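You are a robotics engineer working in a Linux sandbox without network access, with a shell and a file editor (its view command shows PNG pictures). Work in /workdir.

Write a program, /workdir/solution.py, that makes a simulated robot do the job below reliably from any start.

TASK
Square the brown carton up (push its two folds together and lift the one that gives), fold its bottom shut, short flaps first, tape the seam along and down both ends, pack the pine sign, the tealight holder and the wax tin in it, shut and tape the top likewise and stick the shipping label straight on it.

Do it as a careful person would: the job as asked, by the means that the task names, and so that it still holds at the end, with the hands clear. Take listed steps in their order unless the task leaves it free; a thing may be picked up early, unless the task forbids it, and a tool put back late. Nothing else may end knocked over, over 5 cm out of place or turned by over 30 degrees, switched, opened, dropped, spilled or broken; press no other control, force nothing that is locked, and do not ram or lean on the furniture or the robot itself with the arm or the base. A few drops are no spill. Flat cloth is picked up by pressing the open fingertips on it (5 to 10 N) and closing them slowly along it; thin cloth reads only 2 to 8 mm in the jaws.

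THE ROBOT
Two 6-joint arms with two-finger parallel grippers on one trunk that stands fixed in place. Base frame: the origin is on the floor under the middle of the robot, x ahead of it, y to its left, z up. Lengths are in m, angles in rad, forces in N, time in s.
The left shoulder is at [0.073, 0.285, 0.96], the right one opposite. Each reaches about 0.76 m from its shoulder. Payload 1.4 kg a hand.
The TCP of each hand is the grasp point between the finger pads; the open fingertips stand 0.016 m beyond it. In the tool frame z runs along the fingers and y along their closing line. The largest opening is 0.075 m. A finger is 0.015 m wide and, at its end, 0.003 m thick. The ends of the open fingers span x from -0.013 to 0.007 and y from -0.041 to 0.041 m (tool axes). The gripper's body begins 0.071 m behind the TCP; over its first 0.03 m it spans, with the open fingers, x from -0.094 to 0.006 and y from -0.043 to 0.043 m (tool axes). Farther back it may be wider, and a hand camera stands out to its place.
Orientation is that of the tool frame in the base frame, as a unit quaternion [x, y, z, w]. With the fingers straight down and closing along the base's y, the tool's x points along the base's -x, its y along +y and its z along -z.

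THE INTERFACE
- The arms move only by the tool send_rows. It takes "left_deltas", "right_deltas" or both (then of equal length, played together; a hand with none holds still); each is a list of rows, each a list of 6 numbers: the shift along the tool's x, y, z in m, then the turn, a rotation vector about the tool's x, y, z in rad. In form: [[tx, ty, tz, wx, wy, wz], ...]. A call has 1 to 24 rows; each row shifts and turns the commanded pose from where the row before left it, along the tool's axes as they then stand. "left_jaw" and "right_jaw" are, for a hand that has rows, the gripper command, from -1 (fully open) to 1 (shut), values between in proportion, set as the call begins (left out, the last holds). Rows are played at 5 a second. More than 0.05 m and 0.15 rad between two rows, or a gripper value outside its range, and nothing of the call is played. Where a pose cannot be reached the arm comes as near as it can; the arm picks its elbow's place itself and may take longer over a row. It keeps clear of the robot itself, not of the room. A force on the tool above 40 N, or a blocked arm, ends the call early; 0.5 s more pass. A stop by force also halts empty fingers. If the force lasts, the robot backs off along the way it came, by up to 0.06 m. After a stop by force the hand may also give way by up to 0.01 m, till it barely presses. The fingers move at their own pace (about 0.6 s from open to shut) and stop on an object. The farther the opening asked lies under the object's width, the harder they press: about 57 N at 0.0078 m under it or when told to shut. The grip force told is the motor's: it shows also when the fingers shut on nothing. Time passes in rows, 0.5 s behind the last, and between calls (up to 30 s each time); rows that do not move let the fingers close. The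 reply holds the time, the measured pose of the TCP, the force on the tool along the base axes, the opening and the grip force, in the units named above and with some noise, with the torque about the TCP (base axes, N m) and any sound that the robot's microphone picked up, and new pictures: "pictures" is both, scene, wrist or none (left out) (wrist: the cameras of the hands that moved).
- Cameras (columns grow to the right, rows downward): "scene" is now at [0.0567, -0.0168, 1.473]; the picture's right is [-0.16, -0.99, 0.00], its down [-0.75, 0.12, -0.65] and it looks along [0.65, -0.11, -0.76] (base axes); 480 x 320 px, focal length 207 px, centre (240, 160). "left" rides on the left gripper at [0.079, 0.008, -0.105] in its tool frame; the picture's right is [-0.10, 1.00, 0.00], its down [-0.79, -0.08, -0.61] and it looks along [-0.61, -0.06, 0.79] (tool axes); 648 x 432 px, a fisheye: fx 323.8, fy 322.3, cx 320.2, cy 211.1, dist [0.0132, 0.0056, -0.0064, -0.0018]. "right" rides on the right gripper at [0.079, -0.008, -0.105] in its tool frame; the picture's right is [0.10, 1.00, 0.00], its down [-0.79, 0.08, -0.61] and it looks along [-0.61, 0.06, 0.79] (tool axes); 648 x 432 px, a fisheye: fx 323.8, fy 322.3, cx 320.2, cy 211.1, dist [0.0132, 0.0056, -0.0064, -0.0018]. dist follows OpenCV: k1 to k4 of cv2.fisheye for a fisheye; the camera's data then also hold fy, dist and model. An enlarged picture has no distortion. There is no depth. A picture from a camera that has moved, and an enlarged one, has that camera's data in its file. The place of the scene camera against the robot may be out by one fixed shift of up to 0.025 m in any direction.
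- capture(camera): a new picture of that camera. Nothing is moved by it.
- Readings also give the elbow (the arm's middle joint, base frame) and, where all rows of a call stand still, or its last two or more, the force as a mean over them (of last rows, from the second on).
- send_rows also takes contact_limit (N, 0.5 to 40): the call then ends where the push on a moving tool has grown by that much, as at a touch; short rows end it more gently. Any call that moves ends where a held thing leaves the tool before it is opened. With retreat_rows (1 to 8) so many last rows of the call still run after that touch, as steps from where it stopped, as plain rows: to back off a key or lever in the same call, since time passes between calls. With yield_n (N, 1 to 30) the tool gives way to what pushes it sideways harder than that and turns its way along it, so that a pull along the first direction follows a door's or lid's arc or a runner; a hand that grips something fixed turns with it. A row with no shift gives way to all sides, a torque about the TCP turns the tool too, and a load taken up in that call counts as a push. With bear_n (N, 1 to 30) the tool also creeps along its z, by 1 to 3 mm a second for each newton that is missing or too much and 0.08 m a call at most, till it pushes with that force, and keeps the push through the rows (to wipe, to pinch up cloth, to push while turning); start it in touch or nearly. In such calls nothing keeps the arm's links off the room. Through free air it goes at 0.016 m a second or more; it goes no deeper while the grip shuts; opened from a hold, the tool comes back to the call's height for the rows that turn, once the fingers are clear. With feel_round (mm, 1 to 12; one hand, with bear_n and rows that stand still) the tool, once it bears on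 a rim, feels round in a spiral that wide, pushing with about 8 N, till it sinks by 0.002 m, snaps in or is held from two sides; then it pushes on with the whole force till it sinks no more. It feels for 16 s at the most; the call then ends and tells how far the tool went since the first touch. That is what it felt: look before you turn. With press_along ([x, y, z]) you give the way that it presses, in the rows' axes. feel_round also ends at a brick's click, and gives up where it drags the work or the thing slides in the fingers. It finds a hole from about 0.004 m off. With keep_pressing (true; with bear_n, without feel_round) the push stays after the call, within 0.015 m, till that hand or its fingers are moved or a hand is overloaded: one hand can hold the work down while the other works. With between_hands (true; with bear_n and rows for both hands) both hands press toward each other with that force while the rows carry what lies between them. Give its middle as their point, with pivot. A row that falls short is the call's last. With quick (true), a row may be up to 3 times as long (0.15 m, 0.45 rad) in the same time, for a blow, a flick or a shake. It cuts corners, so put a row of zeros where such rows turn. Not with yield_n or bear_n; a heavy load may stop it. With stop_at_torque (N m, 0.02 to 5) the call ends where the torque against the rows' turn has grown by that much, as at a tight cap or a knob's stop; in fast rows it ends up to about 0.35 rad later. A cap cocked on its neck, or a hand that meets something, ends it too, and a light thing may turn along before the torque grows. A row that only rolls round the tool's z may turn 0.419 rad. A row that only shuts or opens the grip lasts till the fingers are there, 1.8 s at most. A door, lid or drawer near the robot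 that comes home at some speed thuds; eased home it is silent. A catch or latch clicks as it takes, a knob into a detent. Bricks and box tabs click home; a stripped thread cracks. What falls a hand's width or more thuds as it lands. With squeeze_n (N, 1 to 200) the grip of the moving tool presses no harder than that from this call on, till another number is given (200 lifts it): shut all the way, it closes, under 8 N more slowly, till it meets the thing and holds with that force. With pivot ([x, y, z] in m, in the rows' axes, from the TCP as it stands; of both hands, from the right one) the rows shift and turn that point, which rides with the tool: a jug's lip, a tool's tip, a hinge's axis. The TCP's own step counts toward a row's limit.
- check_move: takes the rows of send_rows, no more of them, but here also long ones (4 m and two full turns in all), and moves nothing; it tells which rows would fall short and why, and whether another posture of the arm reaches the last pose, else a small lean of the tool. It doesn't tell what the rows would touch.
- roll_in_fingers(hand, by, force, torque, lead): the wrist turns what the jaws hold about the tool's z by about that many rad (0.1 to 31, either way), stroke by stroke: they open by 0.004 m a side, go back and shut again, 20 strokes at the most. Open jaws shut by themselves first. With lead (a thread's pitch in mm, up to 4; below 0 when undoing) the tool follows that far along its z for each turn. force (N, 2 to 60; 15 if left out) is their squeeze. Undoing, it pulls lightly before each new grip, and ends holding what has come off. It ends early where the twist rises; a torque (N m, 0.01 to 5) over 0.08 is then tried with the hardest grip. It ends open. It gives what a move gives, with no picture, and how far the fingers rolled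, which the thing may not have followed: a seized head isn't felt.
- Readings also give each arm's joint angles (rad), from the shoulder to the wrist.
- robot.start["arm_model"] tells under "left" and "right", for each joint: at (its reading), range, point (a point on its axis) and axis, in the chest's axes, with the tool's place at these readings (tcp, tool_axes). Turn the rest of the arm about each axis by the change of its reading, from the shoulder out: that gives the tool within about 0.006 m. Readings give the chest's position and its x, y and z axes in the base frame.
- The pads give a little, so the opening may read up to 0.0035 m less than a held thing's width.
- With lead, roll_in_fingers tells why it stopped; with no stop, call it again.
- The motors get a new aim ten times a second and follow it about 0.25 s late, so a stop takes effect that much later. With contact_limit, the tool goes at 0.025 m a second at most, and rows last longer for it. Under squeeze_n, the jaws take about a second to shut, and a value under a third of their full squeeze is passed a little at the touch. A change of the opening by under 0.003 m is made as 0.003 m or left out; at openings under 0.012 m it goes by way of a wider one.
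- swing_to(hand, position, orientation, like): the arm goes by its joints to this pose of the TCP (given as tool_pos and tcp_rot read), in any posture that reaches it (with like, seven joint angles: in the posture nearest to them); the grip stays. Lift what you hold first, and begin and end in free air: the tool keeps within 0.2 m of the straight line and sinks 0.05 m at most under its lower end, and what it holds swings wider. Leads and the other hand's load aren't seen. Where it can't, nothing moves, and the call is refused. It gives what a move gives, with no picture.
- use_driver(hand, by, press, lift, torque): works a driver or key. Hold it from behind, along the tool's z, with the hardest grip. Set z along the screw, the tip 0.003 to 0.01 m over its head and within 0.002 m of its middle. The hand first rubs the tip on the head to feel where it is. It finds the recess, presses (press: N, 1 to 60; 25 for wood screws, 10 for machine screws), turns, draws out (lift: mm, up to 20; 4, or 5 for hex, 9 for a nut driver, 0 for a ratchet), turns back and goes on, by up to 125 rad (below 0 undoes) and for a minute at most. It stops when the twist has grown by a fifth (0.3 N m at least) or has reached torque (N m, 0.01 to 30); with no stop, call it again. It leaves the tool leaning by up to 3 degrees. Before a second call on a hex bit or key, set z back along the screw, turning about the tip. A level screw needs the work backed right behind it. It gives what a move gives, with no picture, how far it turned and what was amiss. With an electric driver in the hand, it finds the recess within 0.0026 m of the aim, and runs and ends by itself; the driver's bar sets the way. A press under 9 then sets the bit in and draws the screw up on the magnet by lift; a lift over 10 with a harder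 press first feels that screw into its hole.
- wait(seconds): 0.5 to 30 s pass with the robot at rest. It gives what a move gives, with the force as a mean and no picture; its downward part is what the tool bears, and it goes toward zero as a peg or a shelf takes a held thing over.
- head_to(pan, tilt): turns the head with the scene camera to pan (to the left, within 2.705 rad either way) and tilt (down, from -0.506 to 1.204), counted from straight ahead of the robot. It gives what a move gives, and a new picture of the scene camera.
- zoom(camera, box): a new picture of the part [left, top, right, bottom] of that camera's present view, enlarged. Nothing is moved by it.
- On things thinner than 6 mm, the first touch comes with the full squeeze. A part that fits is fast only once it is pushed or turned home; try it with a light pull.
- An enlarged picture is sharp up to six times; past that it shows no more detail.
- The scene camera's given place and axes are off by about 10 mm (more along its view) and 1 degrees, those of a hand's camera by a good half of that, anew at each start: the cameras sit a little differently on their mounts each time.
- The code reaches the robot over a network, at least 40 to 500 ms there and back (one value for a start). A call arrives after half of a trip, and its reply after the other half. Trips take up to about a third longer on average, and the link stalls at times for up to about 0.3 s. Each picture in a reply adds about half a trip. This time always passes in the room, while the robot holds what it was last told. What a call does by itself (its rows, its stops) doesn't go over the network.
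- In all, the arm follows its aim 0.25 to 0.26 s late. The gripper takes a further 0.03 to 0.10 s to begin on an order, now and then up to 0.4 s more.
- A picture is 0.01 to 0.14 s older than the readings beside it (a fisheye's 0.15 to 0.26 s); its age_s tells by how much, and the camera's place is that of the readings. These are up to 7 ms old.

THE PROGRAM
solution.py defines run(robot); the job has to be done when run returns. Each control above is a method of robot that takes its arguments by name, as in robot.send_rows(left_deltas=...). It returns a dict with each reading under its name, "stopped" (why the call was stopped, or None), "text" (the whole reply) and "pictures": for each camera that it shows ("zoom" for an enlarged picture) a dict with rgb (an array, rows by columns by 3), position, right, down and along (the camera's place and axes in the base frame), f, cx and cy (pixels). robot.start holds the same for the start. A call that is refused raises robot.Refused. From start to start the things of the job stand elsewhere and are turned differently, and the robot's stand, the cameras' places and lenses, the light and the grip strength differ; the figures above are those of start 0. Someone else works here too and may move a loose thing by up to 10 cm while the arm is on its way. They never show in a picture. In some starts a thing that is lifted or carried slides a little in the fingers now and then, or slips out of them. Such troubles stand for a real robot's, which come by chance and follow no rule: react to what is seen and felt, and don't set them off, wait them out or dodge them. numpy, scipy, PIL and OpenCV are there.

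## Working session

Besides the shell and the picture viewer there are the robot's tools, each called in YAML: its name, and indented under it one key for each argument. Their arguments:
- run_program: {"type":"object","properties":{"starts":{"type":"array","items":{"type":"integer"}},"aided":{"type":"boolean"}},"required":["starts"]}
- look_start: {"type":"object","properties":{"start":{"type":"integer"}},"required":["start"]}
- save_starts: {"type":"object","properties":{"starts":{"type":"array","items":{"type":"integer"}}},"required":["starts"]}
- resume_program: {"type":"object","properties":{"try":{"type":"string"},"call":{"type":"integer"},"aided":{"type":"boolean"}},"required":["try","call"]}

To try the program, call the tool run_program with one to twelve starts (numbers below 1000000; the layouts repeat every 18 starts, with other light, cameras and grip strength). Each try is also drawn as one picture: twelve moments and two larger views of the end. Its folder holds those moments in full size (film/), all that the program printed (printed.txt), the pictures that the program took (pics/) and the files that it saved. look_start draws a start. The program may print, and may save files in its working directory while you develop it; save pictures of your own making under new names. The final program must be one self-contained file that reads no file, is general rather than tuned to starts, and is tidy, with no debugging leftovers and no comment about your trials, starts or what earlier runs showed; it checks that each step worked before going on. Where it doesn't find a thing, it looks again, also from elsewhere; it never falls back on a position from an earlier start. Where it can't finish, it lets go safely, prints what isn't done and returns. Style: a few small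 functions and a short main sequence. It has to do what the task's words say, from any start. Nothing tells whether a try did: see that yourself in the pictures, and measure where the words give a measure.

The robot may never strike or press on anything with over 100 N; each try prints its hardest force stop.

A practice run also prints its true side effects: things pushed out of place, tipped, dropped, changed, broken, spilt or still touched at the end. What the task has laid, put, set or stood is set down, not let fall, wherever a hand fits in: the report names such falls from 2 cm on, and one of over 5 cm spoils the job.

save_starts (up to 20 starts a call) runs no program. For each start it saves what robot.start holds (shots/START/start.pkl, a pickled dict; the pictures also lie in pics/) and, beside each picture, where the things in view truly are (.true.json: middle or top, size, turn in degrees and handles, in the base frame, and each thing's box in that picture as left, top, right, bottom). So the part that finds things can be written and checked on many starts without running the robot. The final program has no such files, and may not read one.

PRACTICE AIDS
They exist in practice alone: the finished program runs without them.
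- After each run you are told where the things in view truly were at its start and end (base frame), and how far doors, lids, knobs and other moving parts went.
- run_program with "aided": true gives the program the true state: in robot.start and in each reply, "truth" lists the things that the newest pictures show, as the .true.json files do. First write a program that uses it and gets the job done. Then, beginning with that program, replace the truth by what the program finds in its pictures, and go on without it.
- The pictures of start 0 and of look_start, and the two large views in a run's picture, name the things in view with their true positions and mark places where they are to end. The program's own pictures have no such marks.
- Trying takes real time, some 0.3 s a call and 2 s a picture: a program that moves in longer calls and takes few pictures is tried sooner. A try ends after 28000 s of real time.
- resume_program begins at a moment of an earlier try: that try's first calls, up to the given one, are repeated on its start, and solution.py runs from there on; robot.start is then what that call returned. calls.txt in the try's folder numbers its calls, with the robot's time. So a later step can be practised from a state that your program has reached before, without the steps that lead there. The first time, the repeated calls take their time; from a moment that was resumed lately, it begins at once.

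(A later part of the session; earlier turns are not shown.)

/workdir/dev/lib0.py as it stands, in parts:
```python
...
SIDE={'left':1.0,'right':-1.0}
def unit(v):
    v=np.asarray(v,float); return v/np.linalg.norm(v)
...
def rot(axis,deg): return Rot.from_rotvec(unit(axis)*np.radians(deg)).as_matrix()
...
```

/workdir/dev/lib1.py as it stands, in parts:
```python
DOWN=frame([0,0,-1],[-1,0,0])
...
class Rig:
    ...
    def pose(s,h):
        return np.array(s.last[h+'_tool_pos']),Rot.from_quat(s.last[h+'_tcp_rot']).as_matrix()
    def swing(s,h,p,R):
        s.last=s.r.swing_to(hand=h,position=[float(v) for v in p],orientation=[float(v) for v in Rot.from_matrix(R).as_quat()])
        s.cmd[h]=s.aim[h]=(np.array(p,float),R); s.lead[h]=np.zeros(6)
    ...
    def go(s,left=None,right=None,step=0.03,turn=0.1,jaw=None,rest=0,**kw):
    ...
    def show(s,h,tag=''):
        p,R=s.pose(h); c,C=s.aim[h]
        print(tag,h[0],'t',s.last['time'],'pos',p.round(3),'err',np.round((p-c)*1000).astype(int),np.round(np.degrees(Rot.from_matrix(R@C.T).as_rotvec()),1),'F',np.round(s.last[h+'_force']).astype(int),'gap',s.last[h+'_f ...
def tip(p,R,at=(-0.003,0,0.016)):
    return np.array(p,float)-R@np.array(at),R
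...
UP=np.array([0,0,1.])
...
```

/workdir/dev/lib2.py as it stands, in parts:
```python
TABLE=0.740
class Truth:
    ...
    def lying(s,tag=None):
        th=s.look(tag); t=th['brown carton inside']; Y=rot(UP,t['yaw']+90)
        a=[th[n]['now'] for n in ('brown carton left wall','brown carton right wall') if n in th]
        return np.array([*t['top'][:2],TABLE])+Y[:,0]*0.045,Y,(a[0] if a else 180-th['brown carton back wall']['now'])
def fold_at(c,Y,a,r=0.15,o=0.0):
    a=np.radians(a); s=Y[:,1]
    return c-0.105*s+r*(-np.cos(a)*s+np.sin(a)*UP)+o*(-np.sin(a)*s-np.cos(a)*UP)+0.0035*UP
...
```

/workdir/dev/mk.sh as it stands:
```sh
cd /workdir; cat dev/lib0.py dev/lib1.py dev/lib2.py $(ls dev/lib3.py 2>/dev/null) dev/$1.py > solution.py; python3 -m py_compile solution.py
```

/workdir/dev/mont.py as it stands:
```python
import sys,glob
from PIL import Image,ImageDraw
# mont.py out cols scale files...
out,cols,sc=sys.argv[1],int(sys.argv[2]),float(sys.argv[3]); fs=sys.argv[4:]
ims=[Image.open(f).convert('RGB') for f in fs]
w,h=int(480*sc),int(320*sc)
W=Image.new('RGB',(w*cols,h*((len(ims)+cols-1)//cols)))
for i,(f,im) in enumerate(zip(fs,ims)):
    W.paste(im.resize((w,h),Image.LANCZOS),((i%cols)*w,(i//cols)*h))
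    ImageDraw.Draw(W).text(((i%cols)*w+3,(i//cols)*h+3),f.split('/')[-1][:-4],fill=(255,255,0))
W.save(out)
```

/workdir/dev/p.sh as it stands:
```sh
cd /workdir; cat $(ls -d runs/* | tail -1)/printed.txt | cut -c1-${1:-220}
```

View /workdir/pics/a.png

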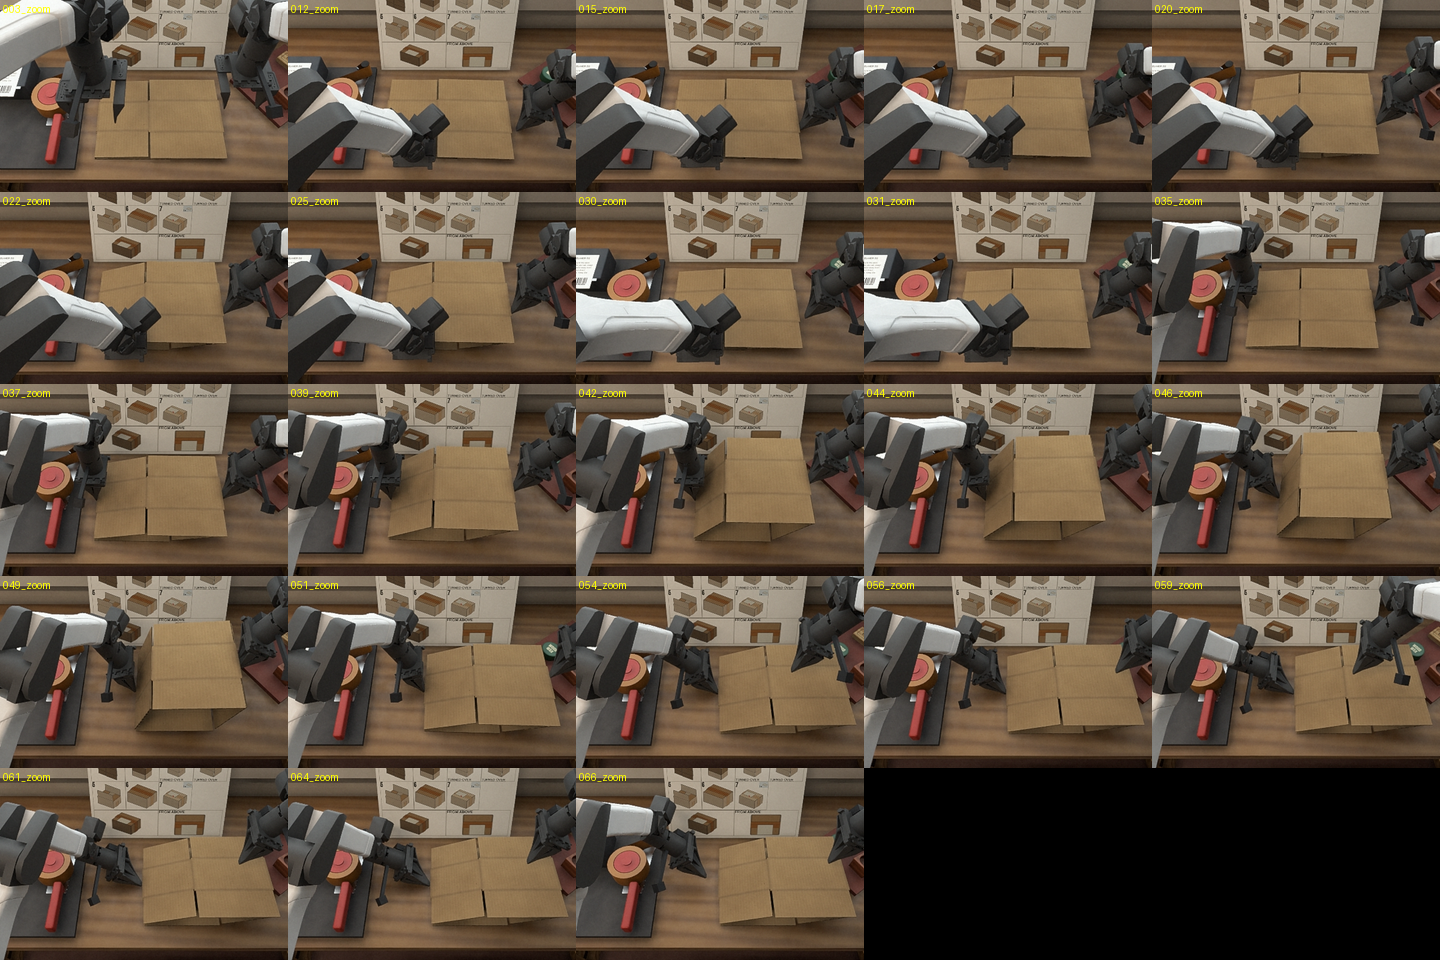

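```bash
cd /workdir; sed -n 20,28p runs/026_start1/calls.txt; cat > dev/e14.py <<'E'
def run(robot):
    g=Rig(robot); see=Truth(robot)
    for h in SIDE: g.swing(h,*g.pose(h))
    shift=0.14
    c,Y,a=see.lying(); f,s=Y[:,0],Y[:,1]
    RR=Y@rot([1,0,0],30)@DOWN
    L=lambda c,lean,d=0.003,z=0: tip(c+(0.105+d)*s+z*UP,Y@rot([1,0,0],-lean)@DOWN)
    Q=lambda c,a,r=0.15,o=0.006: tip(fold_at(c,Y,a,r,o),RR)
    C=c-0.255*s
    g.go(left=[L(c,0,0.015,0.06),L(c,0,0.015,0.02)],right=[tip(C-0.012*s+0.04*UP,RR),tip(C-0.012*s+0.02*UP,RR)],step=0.015,rest=1)
    g.go(left=[L(c,0,0.015,-0.002),L(c,0,-0.002,0.002)],right=[tip(C-0.012*s+0.006*UP,RR),Q(c,a,0.145)],step=0.004,rest=1); see.lying('touch')
    for a,F,k,lean,z in ((15,9,0,0,0.003),(30,8,0.15,0,0.004),(50,6,0.45,3,0.008),(70,4,0.8,20,0.01),(90,3,1,35,0.012)):
        c1=c-k*shift*s; u=unit(fold_at(c,Y,a)-c-0.105*s)
        g.go(left=(*L(c1,lean,z=z),F*u),right=(*Q(c1,a,0.15 if a<60 else 0.14),-F*u),step=0.008,rest=2); a1=see.lying(a)[2]; g.show('left'); g.show('right')
    def both(a,F,lean):
        u=unit(fold_at(c,Y,a)-c-0.105*s)
        return dict(left=(*L(c1,lean,z=0.012),F*u),right=(*Q(c1,a,0.14),-F*u))
    for top in (90,110,125):
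        for a in range(90,top+1,10): g.go(**both(a,3,min(55,top-60)),step=0.008)
        g.go(**both(top,3,min(55,top-60)),rest=3); see.lying(top)
        g.r.wait(seconds=10); see.lying('held')
        for a in range(top-15,30,-15):
            g.go(**both(a,0,45),step=0.01,rest=1); a1=see.lying(a)[2]
            if a1>a+12: break
        g.r.wait(seconds=10); see.lying('later')
        for a in range(a,90,15): g.go(**both(a,3,40),step=0.01)
E
sh dev/mk.sh e14
```

```text
20 28.4 s wait
21 28.5 s zoom
22 29.9 s send_rows
23 31.2 s send_rows
24 34.4 s send_rows
25 34.4 s zoom
26 34.5 s zoom
27 39.1 s send_rows
28 42.3 s send_rows
```

resume_program:
  try: "026_start1"
  call: 25
  aided: true

```text
start 1: the program ran to its end; ended at 171 s after 82 calls; force stops 0; side effects: none; picture: runs/027_start1/film.png
truly, at the start (base frame, m): pine sign middle [0.591, -0.479, 0.764], turned -143.0 degrees; brown carton inside top [0.385, 0.045, 0.818], turned -90.0 degrees; tealight holder middle [0.481, -0.409, 0.775], turned -149.0 degrees; wax tin middle [0.562, -0.354, 0.769], turned -145.0 degrees; shipping label middle [0.505, 0.407, 0.83], turned -90.0 degrees; brown carton left bottom flap middle [0.345, 0.075, 0.748], turned to 0.0 degrees (shut 90.0, open 0.0); brown carton front bottom flap middle [0.341, 0.045, 0.742], turned to 0.0 degrees (shut 90.0, open 0.0); brown carton left wall middle [0.43, 0.075, 0.748], turned to 2.0 degrees (shut 90.0, open 0.0); red tape gun middle [0.434, 0.267, 0.784], turned 0.0 degrees; brown carton left top flap middle [0.515, 0.075, 0.748], turned to 0.0 degrees (shut 90.0, open 0.0); brown carton back bottom flap middle [0.341, -0.105, 0.751], turned to 0.0 degrees (shut 90.0, open 0.0); brown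 carton front top flap middle [0.519, 0.045, 0.742], turned to 0.0 degrees (shut 90.0, open 0.0); brown carton back wall middle [0.43, -0.105, 0.751], turned to 178.0 degrees (shut 90.0, open 0.0); brown carton right bottom flap middle [0.345, -0.135, 0.744], turned to -0.0 degrees (shut 90.0, open 0.0); black work board middle [0.44, 0.335, 0.747], turned -90.0 degrees; brown carton right wall middle [0.43, -0.135, 0.744], turned to 2.0 degrees (shut 90.0, open 0.0)
truly, at the end (base frame, m): pine sign middle [0.591, -0.479, 0.764], turned -143.0 degrees; brown carton inside top [0.391, -0.033, 0.819], turned -93.0 degrees; tealight holder middle [0.481, -0.409, 0.775], turned -149.0 degrees; wax tin middle [0.562, -0.354, 0.769], turned -145.0 degrees; shipping label middle [0.505, 0.407, 0.83], turned -90.0 degrees; brown carton left wall middle [0.437, -0.005, 0.753], turned to 5.6 degrees (shut 90.0, open 0.0); brown carton left bottom flap middle [0.353, -0.001, 0.753], turned to -0.3 degrees (shut 90.0, open 0.0); brown carton left top flap middle [0.522, -0.008, 0.754], turned to 0.0 degrees (shut 90.0, open 0.0); brown carton front bottom flap middle [0.347, -0.031, 0.742], turned to 0.8 degrees (shut 90.0, open 0.0); brown carton front top flap middle [0.525, -0.039, 0.743], turned to -0.0 degrees (shut 90.0, open 0.0); brown carton back wall middle [0.429, -0.184, 0.761], turned to 174.4 degrees (shut 90.0, open 0.0); brown carton right wall middle [0.428, -0.215, 0.75], turned to 5.6 degrees (shut 90.0, open 0.0); brown carton back bottom flap middle [0.341, -0.18, 0.76], turned to 0.0 degrees (shut 90.0, open 0.0); brown carton right bottom flap middle [0.343, -0.211, 0.749], turned to 0.4 degrees (shut 90.0, open 0.0); brown carton back top flap middle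 [0.518, -0.188, 0.762], turned to -0.8 degrees (shut 90.0, open 0.0); red tape gun middle [0.434, 0.267, 0.784], turned 0.0 degrees
truly, parts that move: brown carton left bottom flap turns from 90 (shut) to 0 (open) degrees: 0 at the start, -0.3 to 1.5 on the way, -0.3 at the end; brown carton front bottom flap turns from 90 (shut) to 0 (open) degrees: 0 at the start, -0.2 to 0.8 on the way, 0.8 at the end; brown carton left wall turns from 90 (shut) to 0 (open) degrees: 2 at the start, 2 to 21.8 on the way, 5.6 at the end; brown carton left top flap turns from 90 (shut) to 0 (open) degrees: 0 at the start, 0 to 0 on the way, 0 at the end; brown carton back bottom flap turns from 90 (shut) to 0 (open) degrees: 0 at the start, 0 to 0 on the way, 0 at the end; brown carton front top flap turns from 90 (shut) to 0 (open) degrees: 0 at the start, 0 to 0 on the way, -0 at the end; brown carton back wall turns from 90 (shut) to 0 (open) degrees: 178 at the start, 158.2 to 178 on the way, 174.4 at the end; brown carton right bottom flap turns from 90 (shut) to 0 (open) degrees: -0 at the start, -0 to 0.4 on the way, 0.4 at the end
.0
 r t 53.4 pos [ 0.424 -0.235  0.871] err [ -4  -2 -16] [-1.6  1.5  0.7] F [-1 -2 -5] gap 0.0
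   TRUE 90 bw=178.0 in[0.395, 0.027, 0.85] y-92 lw=2.0 rw=2.0
 l t 55.3 pos [0.44  0.042 0.783] err [ 8 19 18] [1.  1.  2.2] F [ 4 10 10] gap 0.0
 r t 55.3 pos [ 0.426 -0.24   0.877] err [ -3 -28 -20] [-6.   1.   0.2] F [-1 -9 -5] gap 0.0
   TRUE 90 bw=178.0 in[0.395, 0.028, 0.85] y-92 lw=2.0 rw=2.0
   TRUE held bw=178.0 in[0.396, 0.028, 0.85] y-92 lw=2.0 rw=2.0
   TRUE 75 bw=178.0 in[0.396, 0.012, 0.851] y-92 lw=2.0 rw=2.0
   TRUE 60 btf=-0.7 bw=173.9 fbf=0.8 in[0.395, -0.023, 0.818] y-92 lbf=-0.3 lw=6.1 rbf=0.4 rw=6.1
   TRUE 45 btf=-0.7 bw=173.9 fbf=0.8 in[0.395, -0.023, 0.818] y-92 lbf=-0.3 lw=6.1 rbf=0.4 rw=6.1
   TRUE later btf=-0.7 bw=173.9 fbf=0.8 in[0.395, -0.023, 0.818] y-92 lbf=-0.3 lw=6.1 rbf=0.4 rw=6.1
   TRUE 110 btf=-0.8 bw=174.5 fbf=0.8 in[0.393, -0.025, 0.819] y-92 lbf=-0.3 lw=5.5 rbf=0.4 rw=5.5
   TRUE held btf=-0.8 bw=174.5 fbf=0.8 in[0.393, -0.025, 0.819] y-92 lbf=-0.3 lw=5.5 rbf=0.4 rw=5.5
   TRUE 95 btf=-0.8 bw=174.5 fbf=0.8 in[0.393, -0.025, 0.819] y-92 lbf=-0.3 lw=5.5 rbf=0.4 rw=5.5
   TRUE 80 btf=-0.8 bw=174.5 fbf=0.8 in[0.393, -0.025, 0.819] y-92 lbf=-0.3 lw=5.5 rbf=0.4 rw=5.5
   TRUE 65 btf=-0.8 bw=174.5 fbf=0.8 in[0.393, -0.025, 0.819] y-92 lbf=-0.3 lw=5.5 rbf=0.4 rw=5.5
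   TRUE 50 btf=-0.8 bw=174.5 fbf=0.8 in[0.393, -0.025, 0.819] y-92 lbf=-0.3 lw=5.5 rbf=0.4 rw=5.5
   TRUE 35 btf=-0.8 bw=174.5 fbf=0.8 in[0.393, -0.025, 0.819] y-92 lbf=-0.3 lw=5.5 rbf=0.4 rw=5.5
   TRUE later btf=-0.8 bw=174.5 fbf=0.8 in[0.393, -0.025, 0.819] y-92 lbf=-0.3 lw=5.5 rbf=0.4 rw=5.5
   TRUE 125 btf=-0.8 bw=174.3 fbf=0.8 in[0.393, -0.027, 0.819] y-92 lbf=-0.3 lw=5.7 rbf=0.4 rw=5.7
   TRUE held btf=-0.8 bw=174.3 fbf=0.8 in[0.393, -0.027, 0.819] y-92 lbf=-0.3 lw=5.7 rbf=0.4 rw=5.7
   TRUE 110 btf=-0.8 bw=174.5 fbf=0.8 in[0.393, -0.026, 0.819] y-92 lbf=-0.3 lw=5.5 rbf=0.4 rw=5.5
   TRUE 95 btf=-0.8 bw=174.5 fbf=0.8 in[0.393, -0.026, 0.819] y-92 lbf=-0.3 lw=5.5 rbf=0.4 rw=5.5
   TRUE 80 btf=-0.8 bw=174.5 fbf=0.8 in[0.393, -0.026, 0.819] y-92 lbf=-0.3 lw=5.5 rbf=0.4 rw=5.5
   TRUE 65 btf=-0.8 bw=174.5 fbf=0.8 in[0.393, -0.026, 0.819] y-92 lbf=-0.3 lw=5.5 rbf=0.4 rw=5.5
   TRUE 50 btf=-0.8 bw=174.5 fbf=0.8 in[0.393, -0.026, 0.819] y-92 lbf=-0.3 lw=5.5 rbf=0.4 rw=5.5
   TRUE 35 btf=-0.8 bw=174.5 fbf=0.8 in[0.392, -0.026, 0.819] y-92 lbf=-0.3 lw=5.5 rbf=0.4 rw=5.5
   TRUE later btf=-0.8 bw=174.5 fbf=0.8 in[0.393, -0.026, 0.819] y-93 lbf=-0.3 lw=5.5 rbf=0.4 rw=5.5
```

```bash
cd /workdir; sh dev/p.sh 160 | head -14; python3 dev/mont.py pics/a.png 3 0.9 $(ls runs/027_start1/pics/*zoom.png | head -6)
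```

```text
   TRUE touch bw=172.6 in[0.391, 0.047, 0.819] y-91 lbf=0.4 lw=7.4 rw=7.4
   TRUE 15 bw=167.6 in[0.39, 0.047, 0.819] y-91 lbf=0.4 lw=12.5 rw=12.5
 l t 46.9 pos [0.434 0.14  0.764] err [  0 -14   5] [-3.2 -0.1 -0.1] F [2 6 2] gap 0.0
 r t 46.9 pos [ 0.424 -0.21   0.782] err [-4  3 -8] [0.6 0.9 0.2] F [-2 -6 -5] gap 0.0
   TRUE 30 bw=171.9 in[0.392, 0.061, 0.833] y-92 lbf=0.4 lw=8.1 rw=8.1
 l t 49.0 pos [0.437 0.099 0.777] err [  3 -34  17] [-7.3 -1.2 -0.3] F [-10   7   2] gap 0.0
 r t 49.0 pos [ 0.422 -0.206  0.821] err [-7 15 -6] [2.9 1.7 0.8] F [-2 -1 -5] gap 0.0
   TRUE 50 bw=175.2 in[0.395, 0.054, 0.844] y-92 lbf=0.3 lw=4.8 rw=4.8
 l t 51.2 pos [0.441 0.071 0.785] err [  7 -21  21] [-5.2 -1.7 -0.2] F [-8  7  4] gap 0.0
 r t 51.2 pos [ 0.424 -0.217  0.859] err [-4 14 -9] [2.3 1.6 1.1] F [ 0  0 -6] gap 0.0
   TRUE 70 bw=178.0 in[0.394, 0.036, 0.848] y-92 lw=2.0 rw=2.0
 l t 53.4 pos [0.44  0.049 0.785] err [ 7  2 20] [-0.7 -0.7  0.5] F [9 3 6] gap 0.0
 r t 53.4 pos [ 0.424 -0.235  0.871] err [ -4  -2 -16] [-1.6  1.5  0.7] F [-1 -2 -5] gap 0.0
   TRUE 90 bw=178.0 in[0.395, 0.027, 0.85] y-92 lw=2.0 rw=2.0
```

View /workdir/pics/a.png

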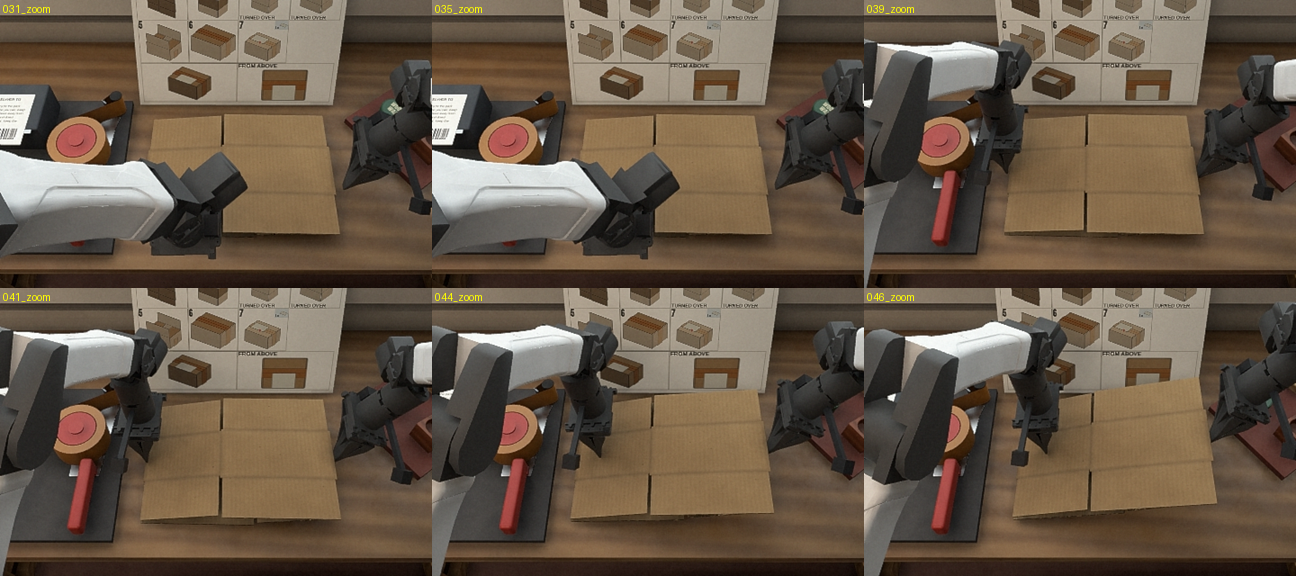

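```bash
cd /workdir; cat > dev/e14.py <<'E'
def run(robot):
    g=Rig(robot); see=Truth(robot)
    for h in SIDE: g.swing(h,*g.pose(h))
    shift=0.14
    c,Y,a=see.lying(); f,s=Y[:,0],Y[:,1]
    RR=Y@rot([1,0,0],30)@DOWN
    L=lambda c,lean,d=0.003,z=0: tip(c+(0.105+d)*s+z*UP,Y@rot([1,0,0],-lean)@DOWN)
    Q=lambda c,a,r=0.15,o=0.006: tip(fold_at(c,Y,a,r,o),RR)
    C=c-0.255*s
    g.go(left=[L(c,0,0.015,0.06),L(c,0,0.015,0.02)],right=[tip(C-0.012*s+0.04*UP,RR),tip(C-0.012*s+0.02*UP,RR)],step=0.015,rest=1)
    g.go(left=[L(c,0,0.015,-0.003),L(c,0,-0.002,-0.002)],right=[tip(C-0.012*s+0.006*UP,RR),Q(c,a,0.145)],step=0.004,rest=1); see.lying('touch')
    def both(a,F,lean,k=1,z=0.008):
        c1=c-k*shift*s; u=unit(fold_at(c,Y,a)-c-0.105*s)
        return dict(left=(*L(c1,lean,z=z,d=0.003-z/np.tan(np.radians(a))),F*(u-u[2]*UP)),right=(*Q(c1,a,0.15 if a<60 else 0.14),-F*(u-0.5*u[2]*UP)))
    for a,F,lean,k,z in ((15,9,0,0,-0.002),(30,8,0,0,-0.002),(45,7,0,0,-0.002),(60,6,3,0,-0.002),(62,5,5,0.1,0.008),(65,5,10,0.7,0.008),(78,4,25,1,0.008),(90,4,35,1,0.008)):
        g.go(**both(a,F,lean,k,z),step=0.008,rest=1); a1=see.lying(a)[2]
        if a1<a-20: g.show('left'); g.show('right'); return
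    for top in (90,110,125):
        for a in range(90,top+1,10): g.go(**both(a,4,min(55,top-58)),step=0.008)
        g.go(**both(top,4,min(55,top-58)),rest=3); a1=see.lying(top)[2]; g.show('left'); g.show('right')
        if a1<top-30: return
        g.r.wait(seconds=10); see.lying('held')
        for a in range(top-15,30,-15):
            g.go(**both(a,0,45),step=0.01,rest=1); a1=see.lying(a)[2]
            if a1>a+8: break
        g.r.wait(seconds=10); see.lying('later')
        for a in range(a,90,15): g.go(**both(a,4,40),step=0.01)
E
sh dev/mk.sh e14
```

```text
(no output)
```

resume_program:
  try: "026_start1"
  call: 25
  aided: true

```text
start 1: the program ran to its end; ended at 60 s after 23 calls; force stops 0; side effects: order carton right is still touched; order carton back is still touched; order carton left is still touched; picture: runs/028_start1/film.png
truly, at the start (base frame, m): pine sign middle [0.591, -0.479, 0.764], turned -143.0 degrees; brown carton inside top [0.385, 0.045, 0.818], turned -90.0 degrees; tealight holder middle [0.481, -0.409, 0.775], turned -149.0 degrees; wax tin middle [0.562, -0.354, 0.769], turned -145.0 degrees; shipping label middle [0.505, 0.407, 0.83], turned -90.0 degrees; brown carton left bottom flap middle [0.345, 0.075, 0.748], turned to 0.0 degrees (shut 90.0, open 0.0); brown carton front bottom flap middle [0.341, 0.045, 0.742], turned to 0.0 degrees (shut 90.0, open 0.0); brown carton left wall middle [0.43, 0.075, 0.748], turned to 2.0 degrees (shut 90.0, open 0.0); red tape gun middle [0.434, 0.267, 0.784], turned 0.0 degrees; brown carton left top flap middle [0.515, 0.075, 0.748], turned to 0.0 degrees (shut 90.0, open 0.0); brown carton back bottom flap middle [0.341, -0.105, 0.751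], turned to 0.0 degrees (shut 90.0, open 0.0); brown carton front top flap middle [0.519, 0.045, 0.742], turned to 0.0 degrees (shut 90.0, open 0.0); brown carton back wall middle [0.43, -0.105, 0.751], turned to 178.0 degrees (shut 90.0, open 0.0); brown carton right bottom flap middle [0.345, -0.135, 0.744], turned to -0.0 degrees (shut 90.0, open 0.0); black work board middle [0.44, 0.335, 0.747], turned -90.0 degrees; brown carton right wall middle [0.43, -0.135, 0.744], turned to 2.0 degrees (shut 90.0, open 0.0)
truly, at the end (base frame, m): brown carton middle [0.43, -0.085, 0.778], turned -90.0 degrees; pine sign middle [0.591, -0.479, 0.764], turned -143.0 degrees; brown carton inside top [0.386, -0.058, 0.851], turned -90.0 degrees; tealight holder middle [0.481, -0.409, 0.775], turned -149.0 degrees; wax tin middle [0.562, -0.354, 0.769], turned -145.0 degrees; shipping label middle [0.505, 0.407, 0.83], turned -90.0 degrees; brown carton right wall middle [0.43, -0.199, 0.89], turned to 58.2 degrees (shut 90.0, open 0.0); brown carton left wall middle [0.431, 0.001, 0.818], turned to 58.2 degrees (shut 90.0, open 0.0); brown carton right bottom flap middle [0.345, -0.199, 0.89], turned to -0.0 degrees (shut 90.0, open 0.0); brown carton right top flap middle [0.515, -0.2, 0.889], turned to -0.0 degrees (shut 90.0, open 0.0); brown carton back wall middle [0.431, -0.113, 0.929], turned to 121.8 degrees (shut 90.0, open 0.0); brown carton left bottom flap middle [0.346, 0.002, 0.818], turned to 0.4 degrees (shut 90.0, open 0.0); brown carton left top flap middle [0.516, 0.001, 0.817], turned to 0.0 degrees (shut 90.0, open 0.0); brown carton back bottom flap middle [0.342, -0.113, 0.929], turned to 0.0 degrees (shut 90.0, open 0.0); brown carton back top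 flap middle [0.52, -0.114, 0.929], turned to 0.0 degrees (shut 90.0, open 0.0); brown carton front bottom flap middle [0.342, -0.084, 0.779], turned to 0.0 degrees (shut 90.0, open 0.0)
truly, parts that move: brown carton left bottom flap turns from 90 (shut) to 0 (open) degrees: 0 at the start, 0 to 0.4 on the way, 0.4 at the end; brown carton front bottom flap turns from 90 (shut) to 0 (open) degrees: 0 at the start, -0.1 to 0 on the way, 0 at the end; brown carton left wall turns from 90 (shut) to 0 (open) degrees: 2 at the start, 2 to 71.6 on the way, 58.2 at the end; brown carton left top flap turns from 90 (shut) to 0 (open) degrees: 0 at the start, 0 to 0 on the way, 0 at the end; brown carton back bottom flap turns from 90 (shut) to 0 (open) degrees: 0 at the start, 0 to 0 on the way, 0 at the end; brown carton front top flap turns from 90 (shut) to 0 (open) degrees: 0 at the start, 0 to 0 on the way, 0 at the end; brown carton back wall turns from 90 (shut) to 0 (open) degrees: 178 at the start, 108.4 to 178 on the way, 121.8 at the end; brown carton right bottom flap turns from 90 (shut) to 0 (open) degrees: -0 at the start, -0 to -0 on the way, -0 at the end
   TRUE touch bw=172.6 in[0.391, 0.047, 0.819] y-91 lbf=0.4 lw=7.4 rw=7.4
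   TRUE 15 bw=165.9 in[0.391, 0.046, 0.818] y-91 lbf=0.4 lw=14.1 rw=14.1
   TRUE 30 bw=150.3 in[0.391, 0.045, 0.819] y-91 lbf=0.4 lw=29.7 rw=29.7
   TRUE 45 bw=134.4 in[0.391, 0.044, 0.819] y-91 lbf=0.4 lw=45.6 rw=45.6
   TRUE 60 bw=116.9 in[0.391, 0.044, 0.819] y-91 lbf=0.4 lw=63.1 rw=63.1
   TRUE 62 bw=112.6 in[0.39, 0.027, 0.82] y-91 lbf=0.4 lw=67.4 rw=67.4
   TRUE 65 bw=108.4 in[0.391, -0.059, 0.826] y-92 lbf=0.4 lw=71.6 rw=71.6
   TRUE 78 bw=114.4 in[0.39, -0.077, 0.84] y-91 lbf=0.4 lw=65.6 rw=65.6
   TRUE 90 bw=121.8 in[0.386, -0.058, 0.851] y-90 lbf=0.4 lw=58.2 rw=58.2
 l t 60.2 pos [0.429 0.018 0.757] err [-4 -6 -4] [-0.7  0.6 -0.5] F [ 9 -3 -3] gap 0.0
 r t 60.2 pos [ 0.425 -0.207  0.895] err [-4  5 -2] [ 2.2  1.1 -0. ] F [10 -4  2] gap 0.0
```

```bash
cd /workdir; cat > dev/e14.py <<'E'
def run(robot):
    g=Rig(robot); see=Truth(robot)
    for h in SIDE: g.swing(h,*g.pose(h))
    shift=0.14
    c,Y,a0=see.lying(); f,s=Y[:,0],Y[:,1]
    bite=0.15*np.sin(np.radians(a0))
    L=lambda c,lean,d=0.003,z=0: tip(c+(0.105+d)*s+z*UP,Y@rot([1,0,0],-lean)@DOWN)
    Q=lambda c,a,d=0,z=0: tip(fold_at(c,Y,a)-(0.009+d)*s+(z-bite)*UP,Y@rot([1,0,0],np.interp(a,[10,70],[10,0]))@DOWN)
    g.go(left=[L(c,0,0.015,0.06),L(c,0,0.015,0.02)],right=[Q(c,a0,0.012,0.04),Q(c,a0,0.012,0.02)],step=0.015,rest=1)
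    g.go(left=[L(c,0,0.015,-0.003),L(c,0,-0.002,-0.002)],right=[Q(c,a0,0.012),Q(c,a0,-0.005)],step=0.004,rest=1); see.lying('touch')
    def both(a,F,lean,k=1,z=0.008):
        c1=c-k*shift*s; u=unit(fold_at(c,Y,a)-c-0.105*s)
        return dict(left=(*L(c1,lean,z=z,d=0.003-z/np.tan(np.radians(a))),F*(u-u[2]*UP)),right=(*Q(c1,a),-F*u))
    for a,F,lean,k,z in ((10,9,0,0,-0.002),(30,8,0,0,-0.002),(45,7,0,0,-0.002),(60,6,3,0,-0.002),(62,5,5,0.1,0.008),(65,5,10,0.7,0.008),(78,4,25,1,0.008),(90,4,35,1,0.008)):
        g.go(**both(a,F,lean,k,z),step=0.008,rest=1); a1=see.lying(a)[2]
        if a1<a-20: g.show('left'); g.show('right'); return
    for top in (90,110,125):
        for a in range(90,top+1,10): g.go(**both(a,4,min(55,top-58)),step=0.008)
        g.go(**both(top,4,min(55,top-58)),rest=3); a1=see.lying(top)[2]; g.show('left'); g.show('right')
        if a1<top-30: return
        g.r.wait(seconds=10); see.lying('held')
        for a in range(top-15,20,-15):
            g.go(**both(a,0,45),step=0.01,rest=1); a1=see.lying(a)[2]
            if a1>a+8: break
        g.r.wait(seconds=10); see.lying('later')
        for a in range(a,90,15): g.go(**both(a,4,40),step=0.01)
E
sh dev/mk.sh e14
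```

```text
(no output)
```

resume_program:
  try: "026_start1"
  call: 25
  aided: true

```text
start 1: the program ran to its end; ended at 171 s after 82 calls; force stops 0; side effects: order carton left is still touched; order carton right is still touched; picture: runs/029_start1/film.png
truly, at the start (base frame, m): pine sign middle [0.591, -0.479, 0.764], turned -143.0 degrees; brown carton inside top [0.385, 0.045, 0.818], turned -90.0 degrees; tealight holder middle [0.481, -0.409, 0.775], turned -149.0 degrees; wax tin middle [0.562, -0.354, 0.769], turned -145.0 degrees; shipping label middle [0.505, 0.407, 0.83], turned -90.0 degrees; brown carton left bottom flap middle [0.345, 0.075, 0.748], turned to 0.0 degrees (shut 90.0, open 0.0); brown carton front bottom flap middle [0.341, 0.045, 0.742], turned to 0.0 degrees (shut 90.0, open 0.0); brown carton left wall middle [0.43, 0.075, 0.748], turned to 2.0 degrees (shut 90.0, open 0.0); red tape gun middle [0.434, 0.267, 0.784], turned 0.0 degrees; brown carton left top flap middle [0.515, 0.075, 0.748], turned to 0.0 degrees (shut 90.0, open 0.0); brown carton back bottom flap middle [0.341, -0.105, 0.751], turned to 0.0 degrees (shut 90.0, open 0.0); brown carton front top flap middle [0.519, 0.045, 0.742], turned to 0.0 degrees (shut 90.0, open 0.0); brown carton back wall middle [0.43, -0.105, 0.751], turned to 178.0 degrees (shut 90.0, open 0.0); brown carton right bottom flap middle [0.345, -0.135, 0.744], turned to -0.0 degrees (shut 90.0, open 0.0); black work board middle [0.44, 0.335, 0.747], turned -90.0 degrees; brown carton right wall middle [0.43, -0.135, 0.744], turned to 2.0 degrees (shut 90.0, open 0.0)
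truly, at the end (base frame, m): brown carton middle [0.427, -0.1, 0.742], turned -89.0 degrees; pine sign middle [0.591, -0.479, 0.764], turned -143.0 degrees; brown carton inside top [0.382, -0.101, 0.818], turned -89.0 degrees; tealight holder middle [0.481, -0.409, 0.775], turned -149.0 degrees; wax tin middle [0.562, -0.354, 0.769], turned -145.0 degrees; shipping label middle [0.505, 0.407, 0.83], turned -90.0 degrees; brown carton right wall middle [0.429, -0.209, 0.819], turned to 88.6 degrees (shut 90.0, open 0.0); brown carton left wall middle [0.425, 0.005, 0.819], turned to 88.6 degrees (shut 90.0, open 0.0); brown carton right top flap middle [0.514, -0.207, 0.818], turned to -0.0 degrees (shut 90.0, open 0.0); brown carton left top flap middle [0.51, 0.005, 0.819], turned to 1.3 degrees (shut 90.0, open 0.0); brown carton right bottom flap middle [0.344, -0.21, 0.818], turned to -0.0 degrees (shut 90.0, open 0.0); brown carton left bottom flap middle [0.34, 0.003, 0.819], turned to 0.3 degrees (shut 90.0, open 0.0); brown carton back wall middle [0.427, -0.104, 0.895], turned to 91.4 degrees (shut 90.0, open 0.0); brown carton back top flap middle [0.516, -0.102, 0.895], turned to 0.0 degrees (shut 90.0, open 0.0); brown carton back bottom flap middle [0.338, -0.105, 0.895], turned to 0.0 degrees (shut 90.0, open 0.0); brown carton front top flap middle [0.515, -0.099, 0.742], turned to 0.1 degrees (shut 90.0, open 0.0)
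truly, parts that move: brown carton left bottom flap turns from 90 (shut) to 0 (open) degrees: 0 at the start, 0 to 0.4 on the way, 0.3 at the end; brown carton front bottom flap turns from 90 (shut) to 0 (open) degrees: 0 at the start, -0.1 to 1.3 on the way, 1.2 at the end; brown carton left wall turns from 90 (shut) to 0 (open) degrees: 2 at the start, 2 to 126.3 on the way, 88.6 at the end; brown carton left top flap turns from 90 (shut) to 0 (open) degrees: 0 at the start, 0 to 2.1 on the way, 1.3 at the end; brown carton back bottom flap turns from 90 (shut) to 0 (open) degrees: 0 at the start, 0 to 0 on the way, 0 at the end; brown carton front top flap turns from 90 (shut) to 0 (open) degrees: 0 at the start, 0 to 0.1 on the way, 0.1 at the end; brown carton back wall turns from 90 (shut) to 0 (open) degrees: 178 at the start, 53.7 to 178 on the way, 91.4 at the end; brown carton right bottom flap turns from 90 (shut) to 0 (open) degrees: -0 at the start, -0 to -0 on the way, -0 at the end
124.6 in[0.387, 0.045, 0.819] y-91 lbf=0.4 lw=55.5 rw=55.4
   TRUE 65 bw=121.4 in[0.387, -0.037, 0.822] y-93 lbf=0.4 lw=58.6 rw=58.6
   TRUE 78 bw=113.4 in[0.39, -0.067, 0.819] y-92 lbf=0.4 lw=66.6 rw=66.6
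   TRUE 90 bw=100.7 in[0.39, -0.067, 0.819] y-93 lbf=0.4 lw=79.3 rw=79.3
   TRUE 90 bw=90.4 in[0.387, -0.09, 0.822] y-91 lbf=0.4 lw=89.6 rw=89.6
 l t 62.8 pos [0.432 0.018 0.763] err [ 0 -4  2] [-0.5 -0.4 -0.5] F [-6  5 -1] gap 0.0
 r t 62.8 pos [ 0.428 -0.207  0.894] err [0 1 4] [-0.3 -0.1 -0.1] F [-9 -5  1] gap 0.0
   TRUE held bw=89.1 in[0.387, -0.091, 0.823] y-91 lbf=0.4 lw=90.9 rw=90.9
   TRUE 75 bw=109.0 in[0.387, -0.083, 0.822] y-92 lbf=0.4 lw=71.0 rw=71.0
   TRUE 60 bw=123.8 in[0.387, -0.085, 0.82] y-92 lbf=0.4 lw=56.2 rw=56.2
   TRUE 45 bw=138.2 in[0.389, -0.089, 0.821] y-92 lbf=0.4 lw=41.8 rw=41.8
   TRUE 30 bw=140.0 in[0.389, -0.095, 0.822] y-92 lbf=0.4 lw=40.0 rw=40.0
   TRUE later bw=140.0 in[0.389, -0.096, 0.822] y-93 lbf=0.4 lw=40.0 rw=40.0
   TRUE 110 bw=69.5 in[0.386, -0.083, 0.827] y-91 lbf=0.4 lw=110.5 rw=110.5
 l t 101.6 pos [0.429 0.028 0.757] err [-4 -1 -1] [ 0.6 -0.  -0.4] F [-2  0  1] gap 0.0
 r t 101.6 pos [ 0.431 -0.152  0.878] err [ 1  4 -3] [ 1.  -0.1 -0.3] F [-10  -6  -1] gap 0.0
   TRUE held bw=69.5 in[0.386, -0.082, 0.827] y-91 lbf=0.4 lw=110.5 rw=110.5
   TRUE 95 bw=87.0 in[0.386, -0.083, 0.819] y-91 lbf=0.3 lw=93.0 rw=93.0
   TRUE 80 bw=103.1 in[0.385, -0.083, 0.819] y-92 lbf=0.3 lw=76.9 rw=76.9
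   TRUE 65 bw=118.2 in[0.386, -0.083, 0.818] y-92 lbf=0.3 lw=61.8 rw=61.8
   TRUE 50 bw=121.2 in[0.386, -0.086, 0.818] y-92 lbf=0.3 lw=58.8 rw=58.8
   TRUE later bw=121.2 in[0.387, -0.087, 0.819] y-92 lbf=0.3 lw=58.8 rw=58.8
   TRUE 125 bw=54.4 fbf=1.3 in[0.386, -0.084, 0.823] y-91 lbf=0.3 ltf=1.8 lw=125.6 rw=125.6
 l t 140.5 pos [0.432 0.034 0.759] err [-1  1  2] [-0.  -0.1  0. ] F [ 3  1 -1] gap 0.0
 r t 140.5 pos [ 0.431 -0.125  0.864] err [ 1 -3  0] [-0.2 -0.1  0.1] F [-10  -8   1] gap 0.0
   TRUE held bw=53.7 fbf=1.3 in[0.386, -0.084, 0.824] y-91 lbf=0.3 ltf=2.1 lw=126.3 rw=126.3
   TRUE 110 bw=71.5 fbf=1.3 in[0.384, -0.083, 0.818] y-91 lbf=0.3 ltf=1.3 lw=108.5 rw=108.5
   TRUE 95 bw=87.4 fbf=1.3 in[0.384, -0.082, 0.818] y-91 lbf=0.3 ltf=1.3 lw=92.6 rw=92.6
   TRUE 80 bw=100.0 fbf=1.2 in[0.384, -0.084, 0.818] y-92 lbf=0.3 ltf=1.3 lw=80.0 rw=80.0
   TRUE 65 bw=100.6 fbf=1.2 in[0.385, -0.085, 0.818] y-92 lbf=0.3 ltf=1.3 lw=79.4 rw=79.4
   TRUE later bw=100.7 fbf=1.2 in[0.385, -0.086, 0.819] y-92 lbf=0.3 ltf=1.3 lw=79.3 rw=79.3
```

```bash
cd /workdir; sed -n 44,54p runs/029_start1/calls.txt | tr '\n' ';'; cat > dev/e15.py <<'E'
def run(robot):
    g=Rig(robot); see=Truth(robot)
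    c=np.array([0.432,-0.09,TABLE]); Y=rot(UP,-1); f,s=Y[:,0],Y[:,1]; bite=0.019
    L=lambda c,lean,d=0.003,z=0: tip(c+(0.105+d)*s+z*UP,Y@rot([1,0,0],-lean)@DOWN)
    Q=lambda c,a,d=0,z=0: tip(fold_at(c,Y,a)-(0.009+d)*s+(z-bite)*UP,Y@DOWN)
    def both(a,F,lean,z=0.008):
        u=unit(fold_at(c,Y,a)-c-0.105*s)
        return dict(left=(*L(c,lean,z=z,d=0.003-z/np.tan(np.radians(a))),F*(u-u[2]*UP)),right=(*Q(c,a),-F*u))
    for h in SIDE: g.swing(h,*g.pose(h))
    see.lying('resumed')
    for hold in (30,30,60):
        g.go(**both(90,3,42),step=0.01)
        g.go(**both(100,3,42),step=0.01,rest=2); see.lying('in')
        for k in range(hold//30): g.r.wait(seconds=30)
        see.lying('held')
        for a in range(85,20,-15):
            g.go(**both(a,0,42),step=0.01,rest=1); a1=see.lying(a)[2]
            if a1>a+8: break
        for a in range(a,90,15): g.go(**both(a,3,40),step=0.01)
E
sh dev/mk.sh e15
```

```text
44 57.1 s zoom;45 58.9 s send_rows;46 58.9 s zoom;47 60.5 s send_rows;48 60.6 s zoom;49 61.4 s send_rows;50 62.8 s send_rows;51 62.9 s zoom;52 73.5 s wait;53 73.5 s zoom;54 75.1 s send_rows;
```

resume_program:
  try: "029_start1"
  call: 51
  aided: true

```text
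start 1: the program ran to its end; ended at 231 s after 56 calls; force stops 0; side effects: order carton right is still touched; order carton left is still touched; picture: runs/030_start1/film.png
truly, at the start (base frame, m): pine sign middle [0.591, -0.479, 0.764], turned -143.0 degrees; brown carton inside top [0.385, 0.045, 0.818], turned -90.0 degrees; tealight holder middle [0.481, -0.409, 0.775], turned -149.0 degrees; wax tin middle [0.562, -0.354, 0.769], turned -145.0 degrees; shipping label middle [0.505, 0.407, 0.83], turned -90.0 degrees; brown carton left bottom flap middle [0.345, 0.075, 0.748], turned to 0.0 degrees (shut 90.0, open 0.0); brown carton front bottom flap middle [0.341, 0.045, 0.742], turned to 0.0 degrees (shut 90.0, open 0.0); brown carton left wall middle [0.43, 0.075, 0.748], turned to 2.0 degrees (shut 90.0, open 0.0); red tape gun middle [0.434, 0.267, 0.784], turned 0.0 degrees; brown carton left top flap middle [0.515, 0.075, 0.748], turned to 0.0 degrees (shut 90.0, open 0.0); brown carton back bottom flap middle [0.341, -0.105, 0.751], turned to 0.0 degrees (shut 90.0, open 0.0); brown carton front top flap middle [0.519, 0.045, 0.742], turned to 0.0 degrees (shut 90.0, open 0.0); brown carton back wall middle [0.43, -0.105, 0.751], turned to 178.0 degrees (shut 90.0, open 0.0); brown carton right bottom flap middle [0.345, -0.135, 0.744], turned to -0.0 degrees (shut 90.0, open 0.0); black work board middle [0.44, 0.335, 0.747], turned -90.0 degrees; brown carton right wall middle [0.43, -0.135, 0.744], turned to 2.0 degrees (shut 90.0, open 0.0)
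truly, at the end (base frame, m): brown carton middle [0.425, -0.09, 0.747], turned -91.0 degrees; pine sign middle [0.591, -0.479, 0.764], turned -143.0 degrees; brown carton inside top [0.381, -0.088, 0.824], turned -91.0 degrees; tealight holder middle [0.481, -0.409, 0.775], turned -149.0 degrees; wax tin middle [0.562, -0.354, 0.769], turned -145.0 degrees; shipping label middle [0.505, 0.407, 0.83], turned -90.0 degrees; brown carton right wall middle [0.424, -0.198, 0.825], turned to 87.6 degrees (shut 90.0, open 0.0); brown carton left wall middle [0.427, 0.016, 0.822], turned to 87.6 degrees (shut 90.0, open 0.0); brown carton right top flap middle [0.509, -0.199, 0.824], turned to -0.0 degrees (shut 90.0, open 0.0); brown carton left bottom flap middle [0.342, 0.016, 0.823], turned to 0.3 degrees (shut 90.0, open 0.0); brown carton left top flap middle [0.512, 0.014, 0.821], turned to 0.0 degrees (shut 90.0, open 0.0); brown carton right bottom flap middle [0.339, -0.197, 0.826], turned to -0.0 degrees (shut 90.0, open 0.0); brown carton back wall middle [0.426, -0.093, 0.9], turned to 92.4 degrees (shut 90.0, open 0.0); brown carton back top flap middle [0.515, -0.094, 0.899], turned to 0.0 degrees (shut 90.0, open 0.0); brown carton front bottom flap middle [0.336, -0.088, 0.748], turned to 0.1 degrees (shut 90.0, open 0.0); brown carton front top flap middle [0.514, -0.091, 0.746], turned to 0.1 degrees (shut 90.0, open 0.0)
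truly, parts that move: brown carton left bottom flap turns from 90 (shut) to 0 (open) degrees: 0 at the start, 0 to 0.4 on the way, 0.3 at the end; brown carton front bottom flap turns from 90 (shut) to 0 (open) degrees: 0 at the start, -0.1 to 0.1 on the way, 0.1 at the end; brown carton left wall turns from 90 (shut) to 0 (open) degrees: 2 at the start, 2 to 99.7 on the way, 87.6 at the end; brown carton left top flap turns from 90 (shut) to 0 (open) degrees: 0 at the start, 0 to 0 on the way, 0 at the end; brown carton back bottom flap turns from 90 (shut) to 0 (open) degrees: 0 at the start, 0 to 0 on the way, 0 at the end; brown carton front top flap turns from 90 (shut) to 0 (open) degrees: 0 at the start, 0 to 0.1 on the way, 0.1 at the end; brown carton back wall turns from 90 (shut) to 0 (open) degrees: 178 at the start, 80.3 to 178 on the way, 92.4 at the end; brown carton right bottom flap turns from 90 (shut) to 0 (open) degrees: -0 at the start, -0 to -0 on the way, -0 at the end
   TRUE resumed bw=90.2 in[0.387, -0.09, 0.822] y-92 lbf=0.4 lw=89.8 rw=89.8
   TRUE in bw=80.8 in[0.384, -0.082, 0.82] y-91 lbf=0.4 lw=99.2 rw=99.2
   TRUE held bw=80.3 in[0.384, -0.081, 0.82] y-90 lbf=0.4 lw=99.7 rw=99.7
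   TRUE 85 bw=95.9 in[0.384, -0.081, 0.819] y-90 lbf=0.4 lw=84.1 rw=84.1
   TRUE 70 bw=110.0 in[0.387, -0.083, 0.821] y-91 lbf=0.4 lw=70.0 rw=70.0
   TRUE 55 bw=124.8 in[0.388, -0.085, 0.821] y-92 lbf=0.4 lw=55.2 rw=55.2
   TRUE 40 bw=131.4 in[0.388, -0.089, 0.821] y-92 lbf=0.4 lw=48.6 rw=48.6
   TRUE in bw=80.6 in[0.385, -0.081, 0.822] y-89 lbf=0.3 lw=99.4 rw=99.4
   TRUE held bw=80.6 in[0.386, -0.079, 0.822] y-89 lbf=0.3 lw=99.4 rw=99.4
   TRUE 85 bw=96.5 in[0.383, -0.08, 0.819] y-91 lbf=0.3 lw=83.5 rw=83.5
   TRUE 70 bw=110.7 in[0.385, -0.081, 0.82] y-92 lbf=0.3 lw=69.3 rw=69.3
   TRUE 55 bw=125.1 in[0.385, -0.082, 0.819] y-92 lbf=0.3 lw=54.9 rw=54.9
   TRUE 40 bw=131.0 in[0.385, -0.086, 0.82] y-92 lbf=0.3 lw=49.0 rw=49.0
   TRUE in bw=81.8 in[0.383, -0.081, 0.823] y-90 lbf=0.3 lw=98.2 rw=98.2
   TRUE held bw=81.6 in[0.383, -0.079, 0.823] y-90 lbf=0.3 lw=98.4 rw=98.4
   TRUE 85 bw=95.6 in[0.382, -0.081, 0.819] y-92 lbf=0.3 lw=84.4 rw=84.4
   TRUE 70 bw=109.2 in[0.385, -0.083, 0.821] y-93 lbf=0.3 lw=70.8 rw=70.8
   TRUE 55 bw=124.3 in[0.387, -0.085, 0.821] y-94 lbf=0.3 lw=55.7 rw=55.7
   TRUE 40 bw=130.9 in[0.386, -0.089, 0.821] y-93 lbf=0.3 lw=49.1 rw=49.1
```

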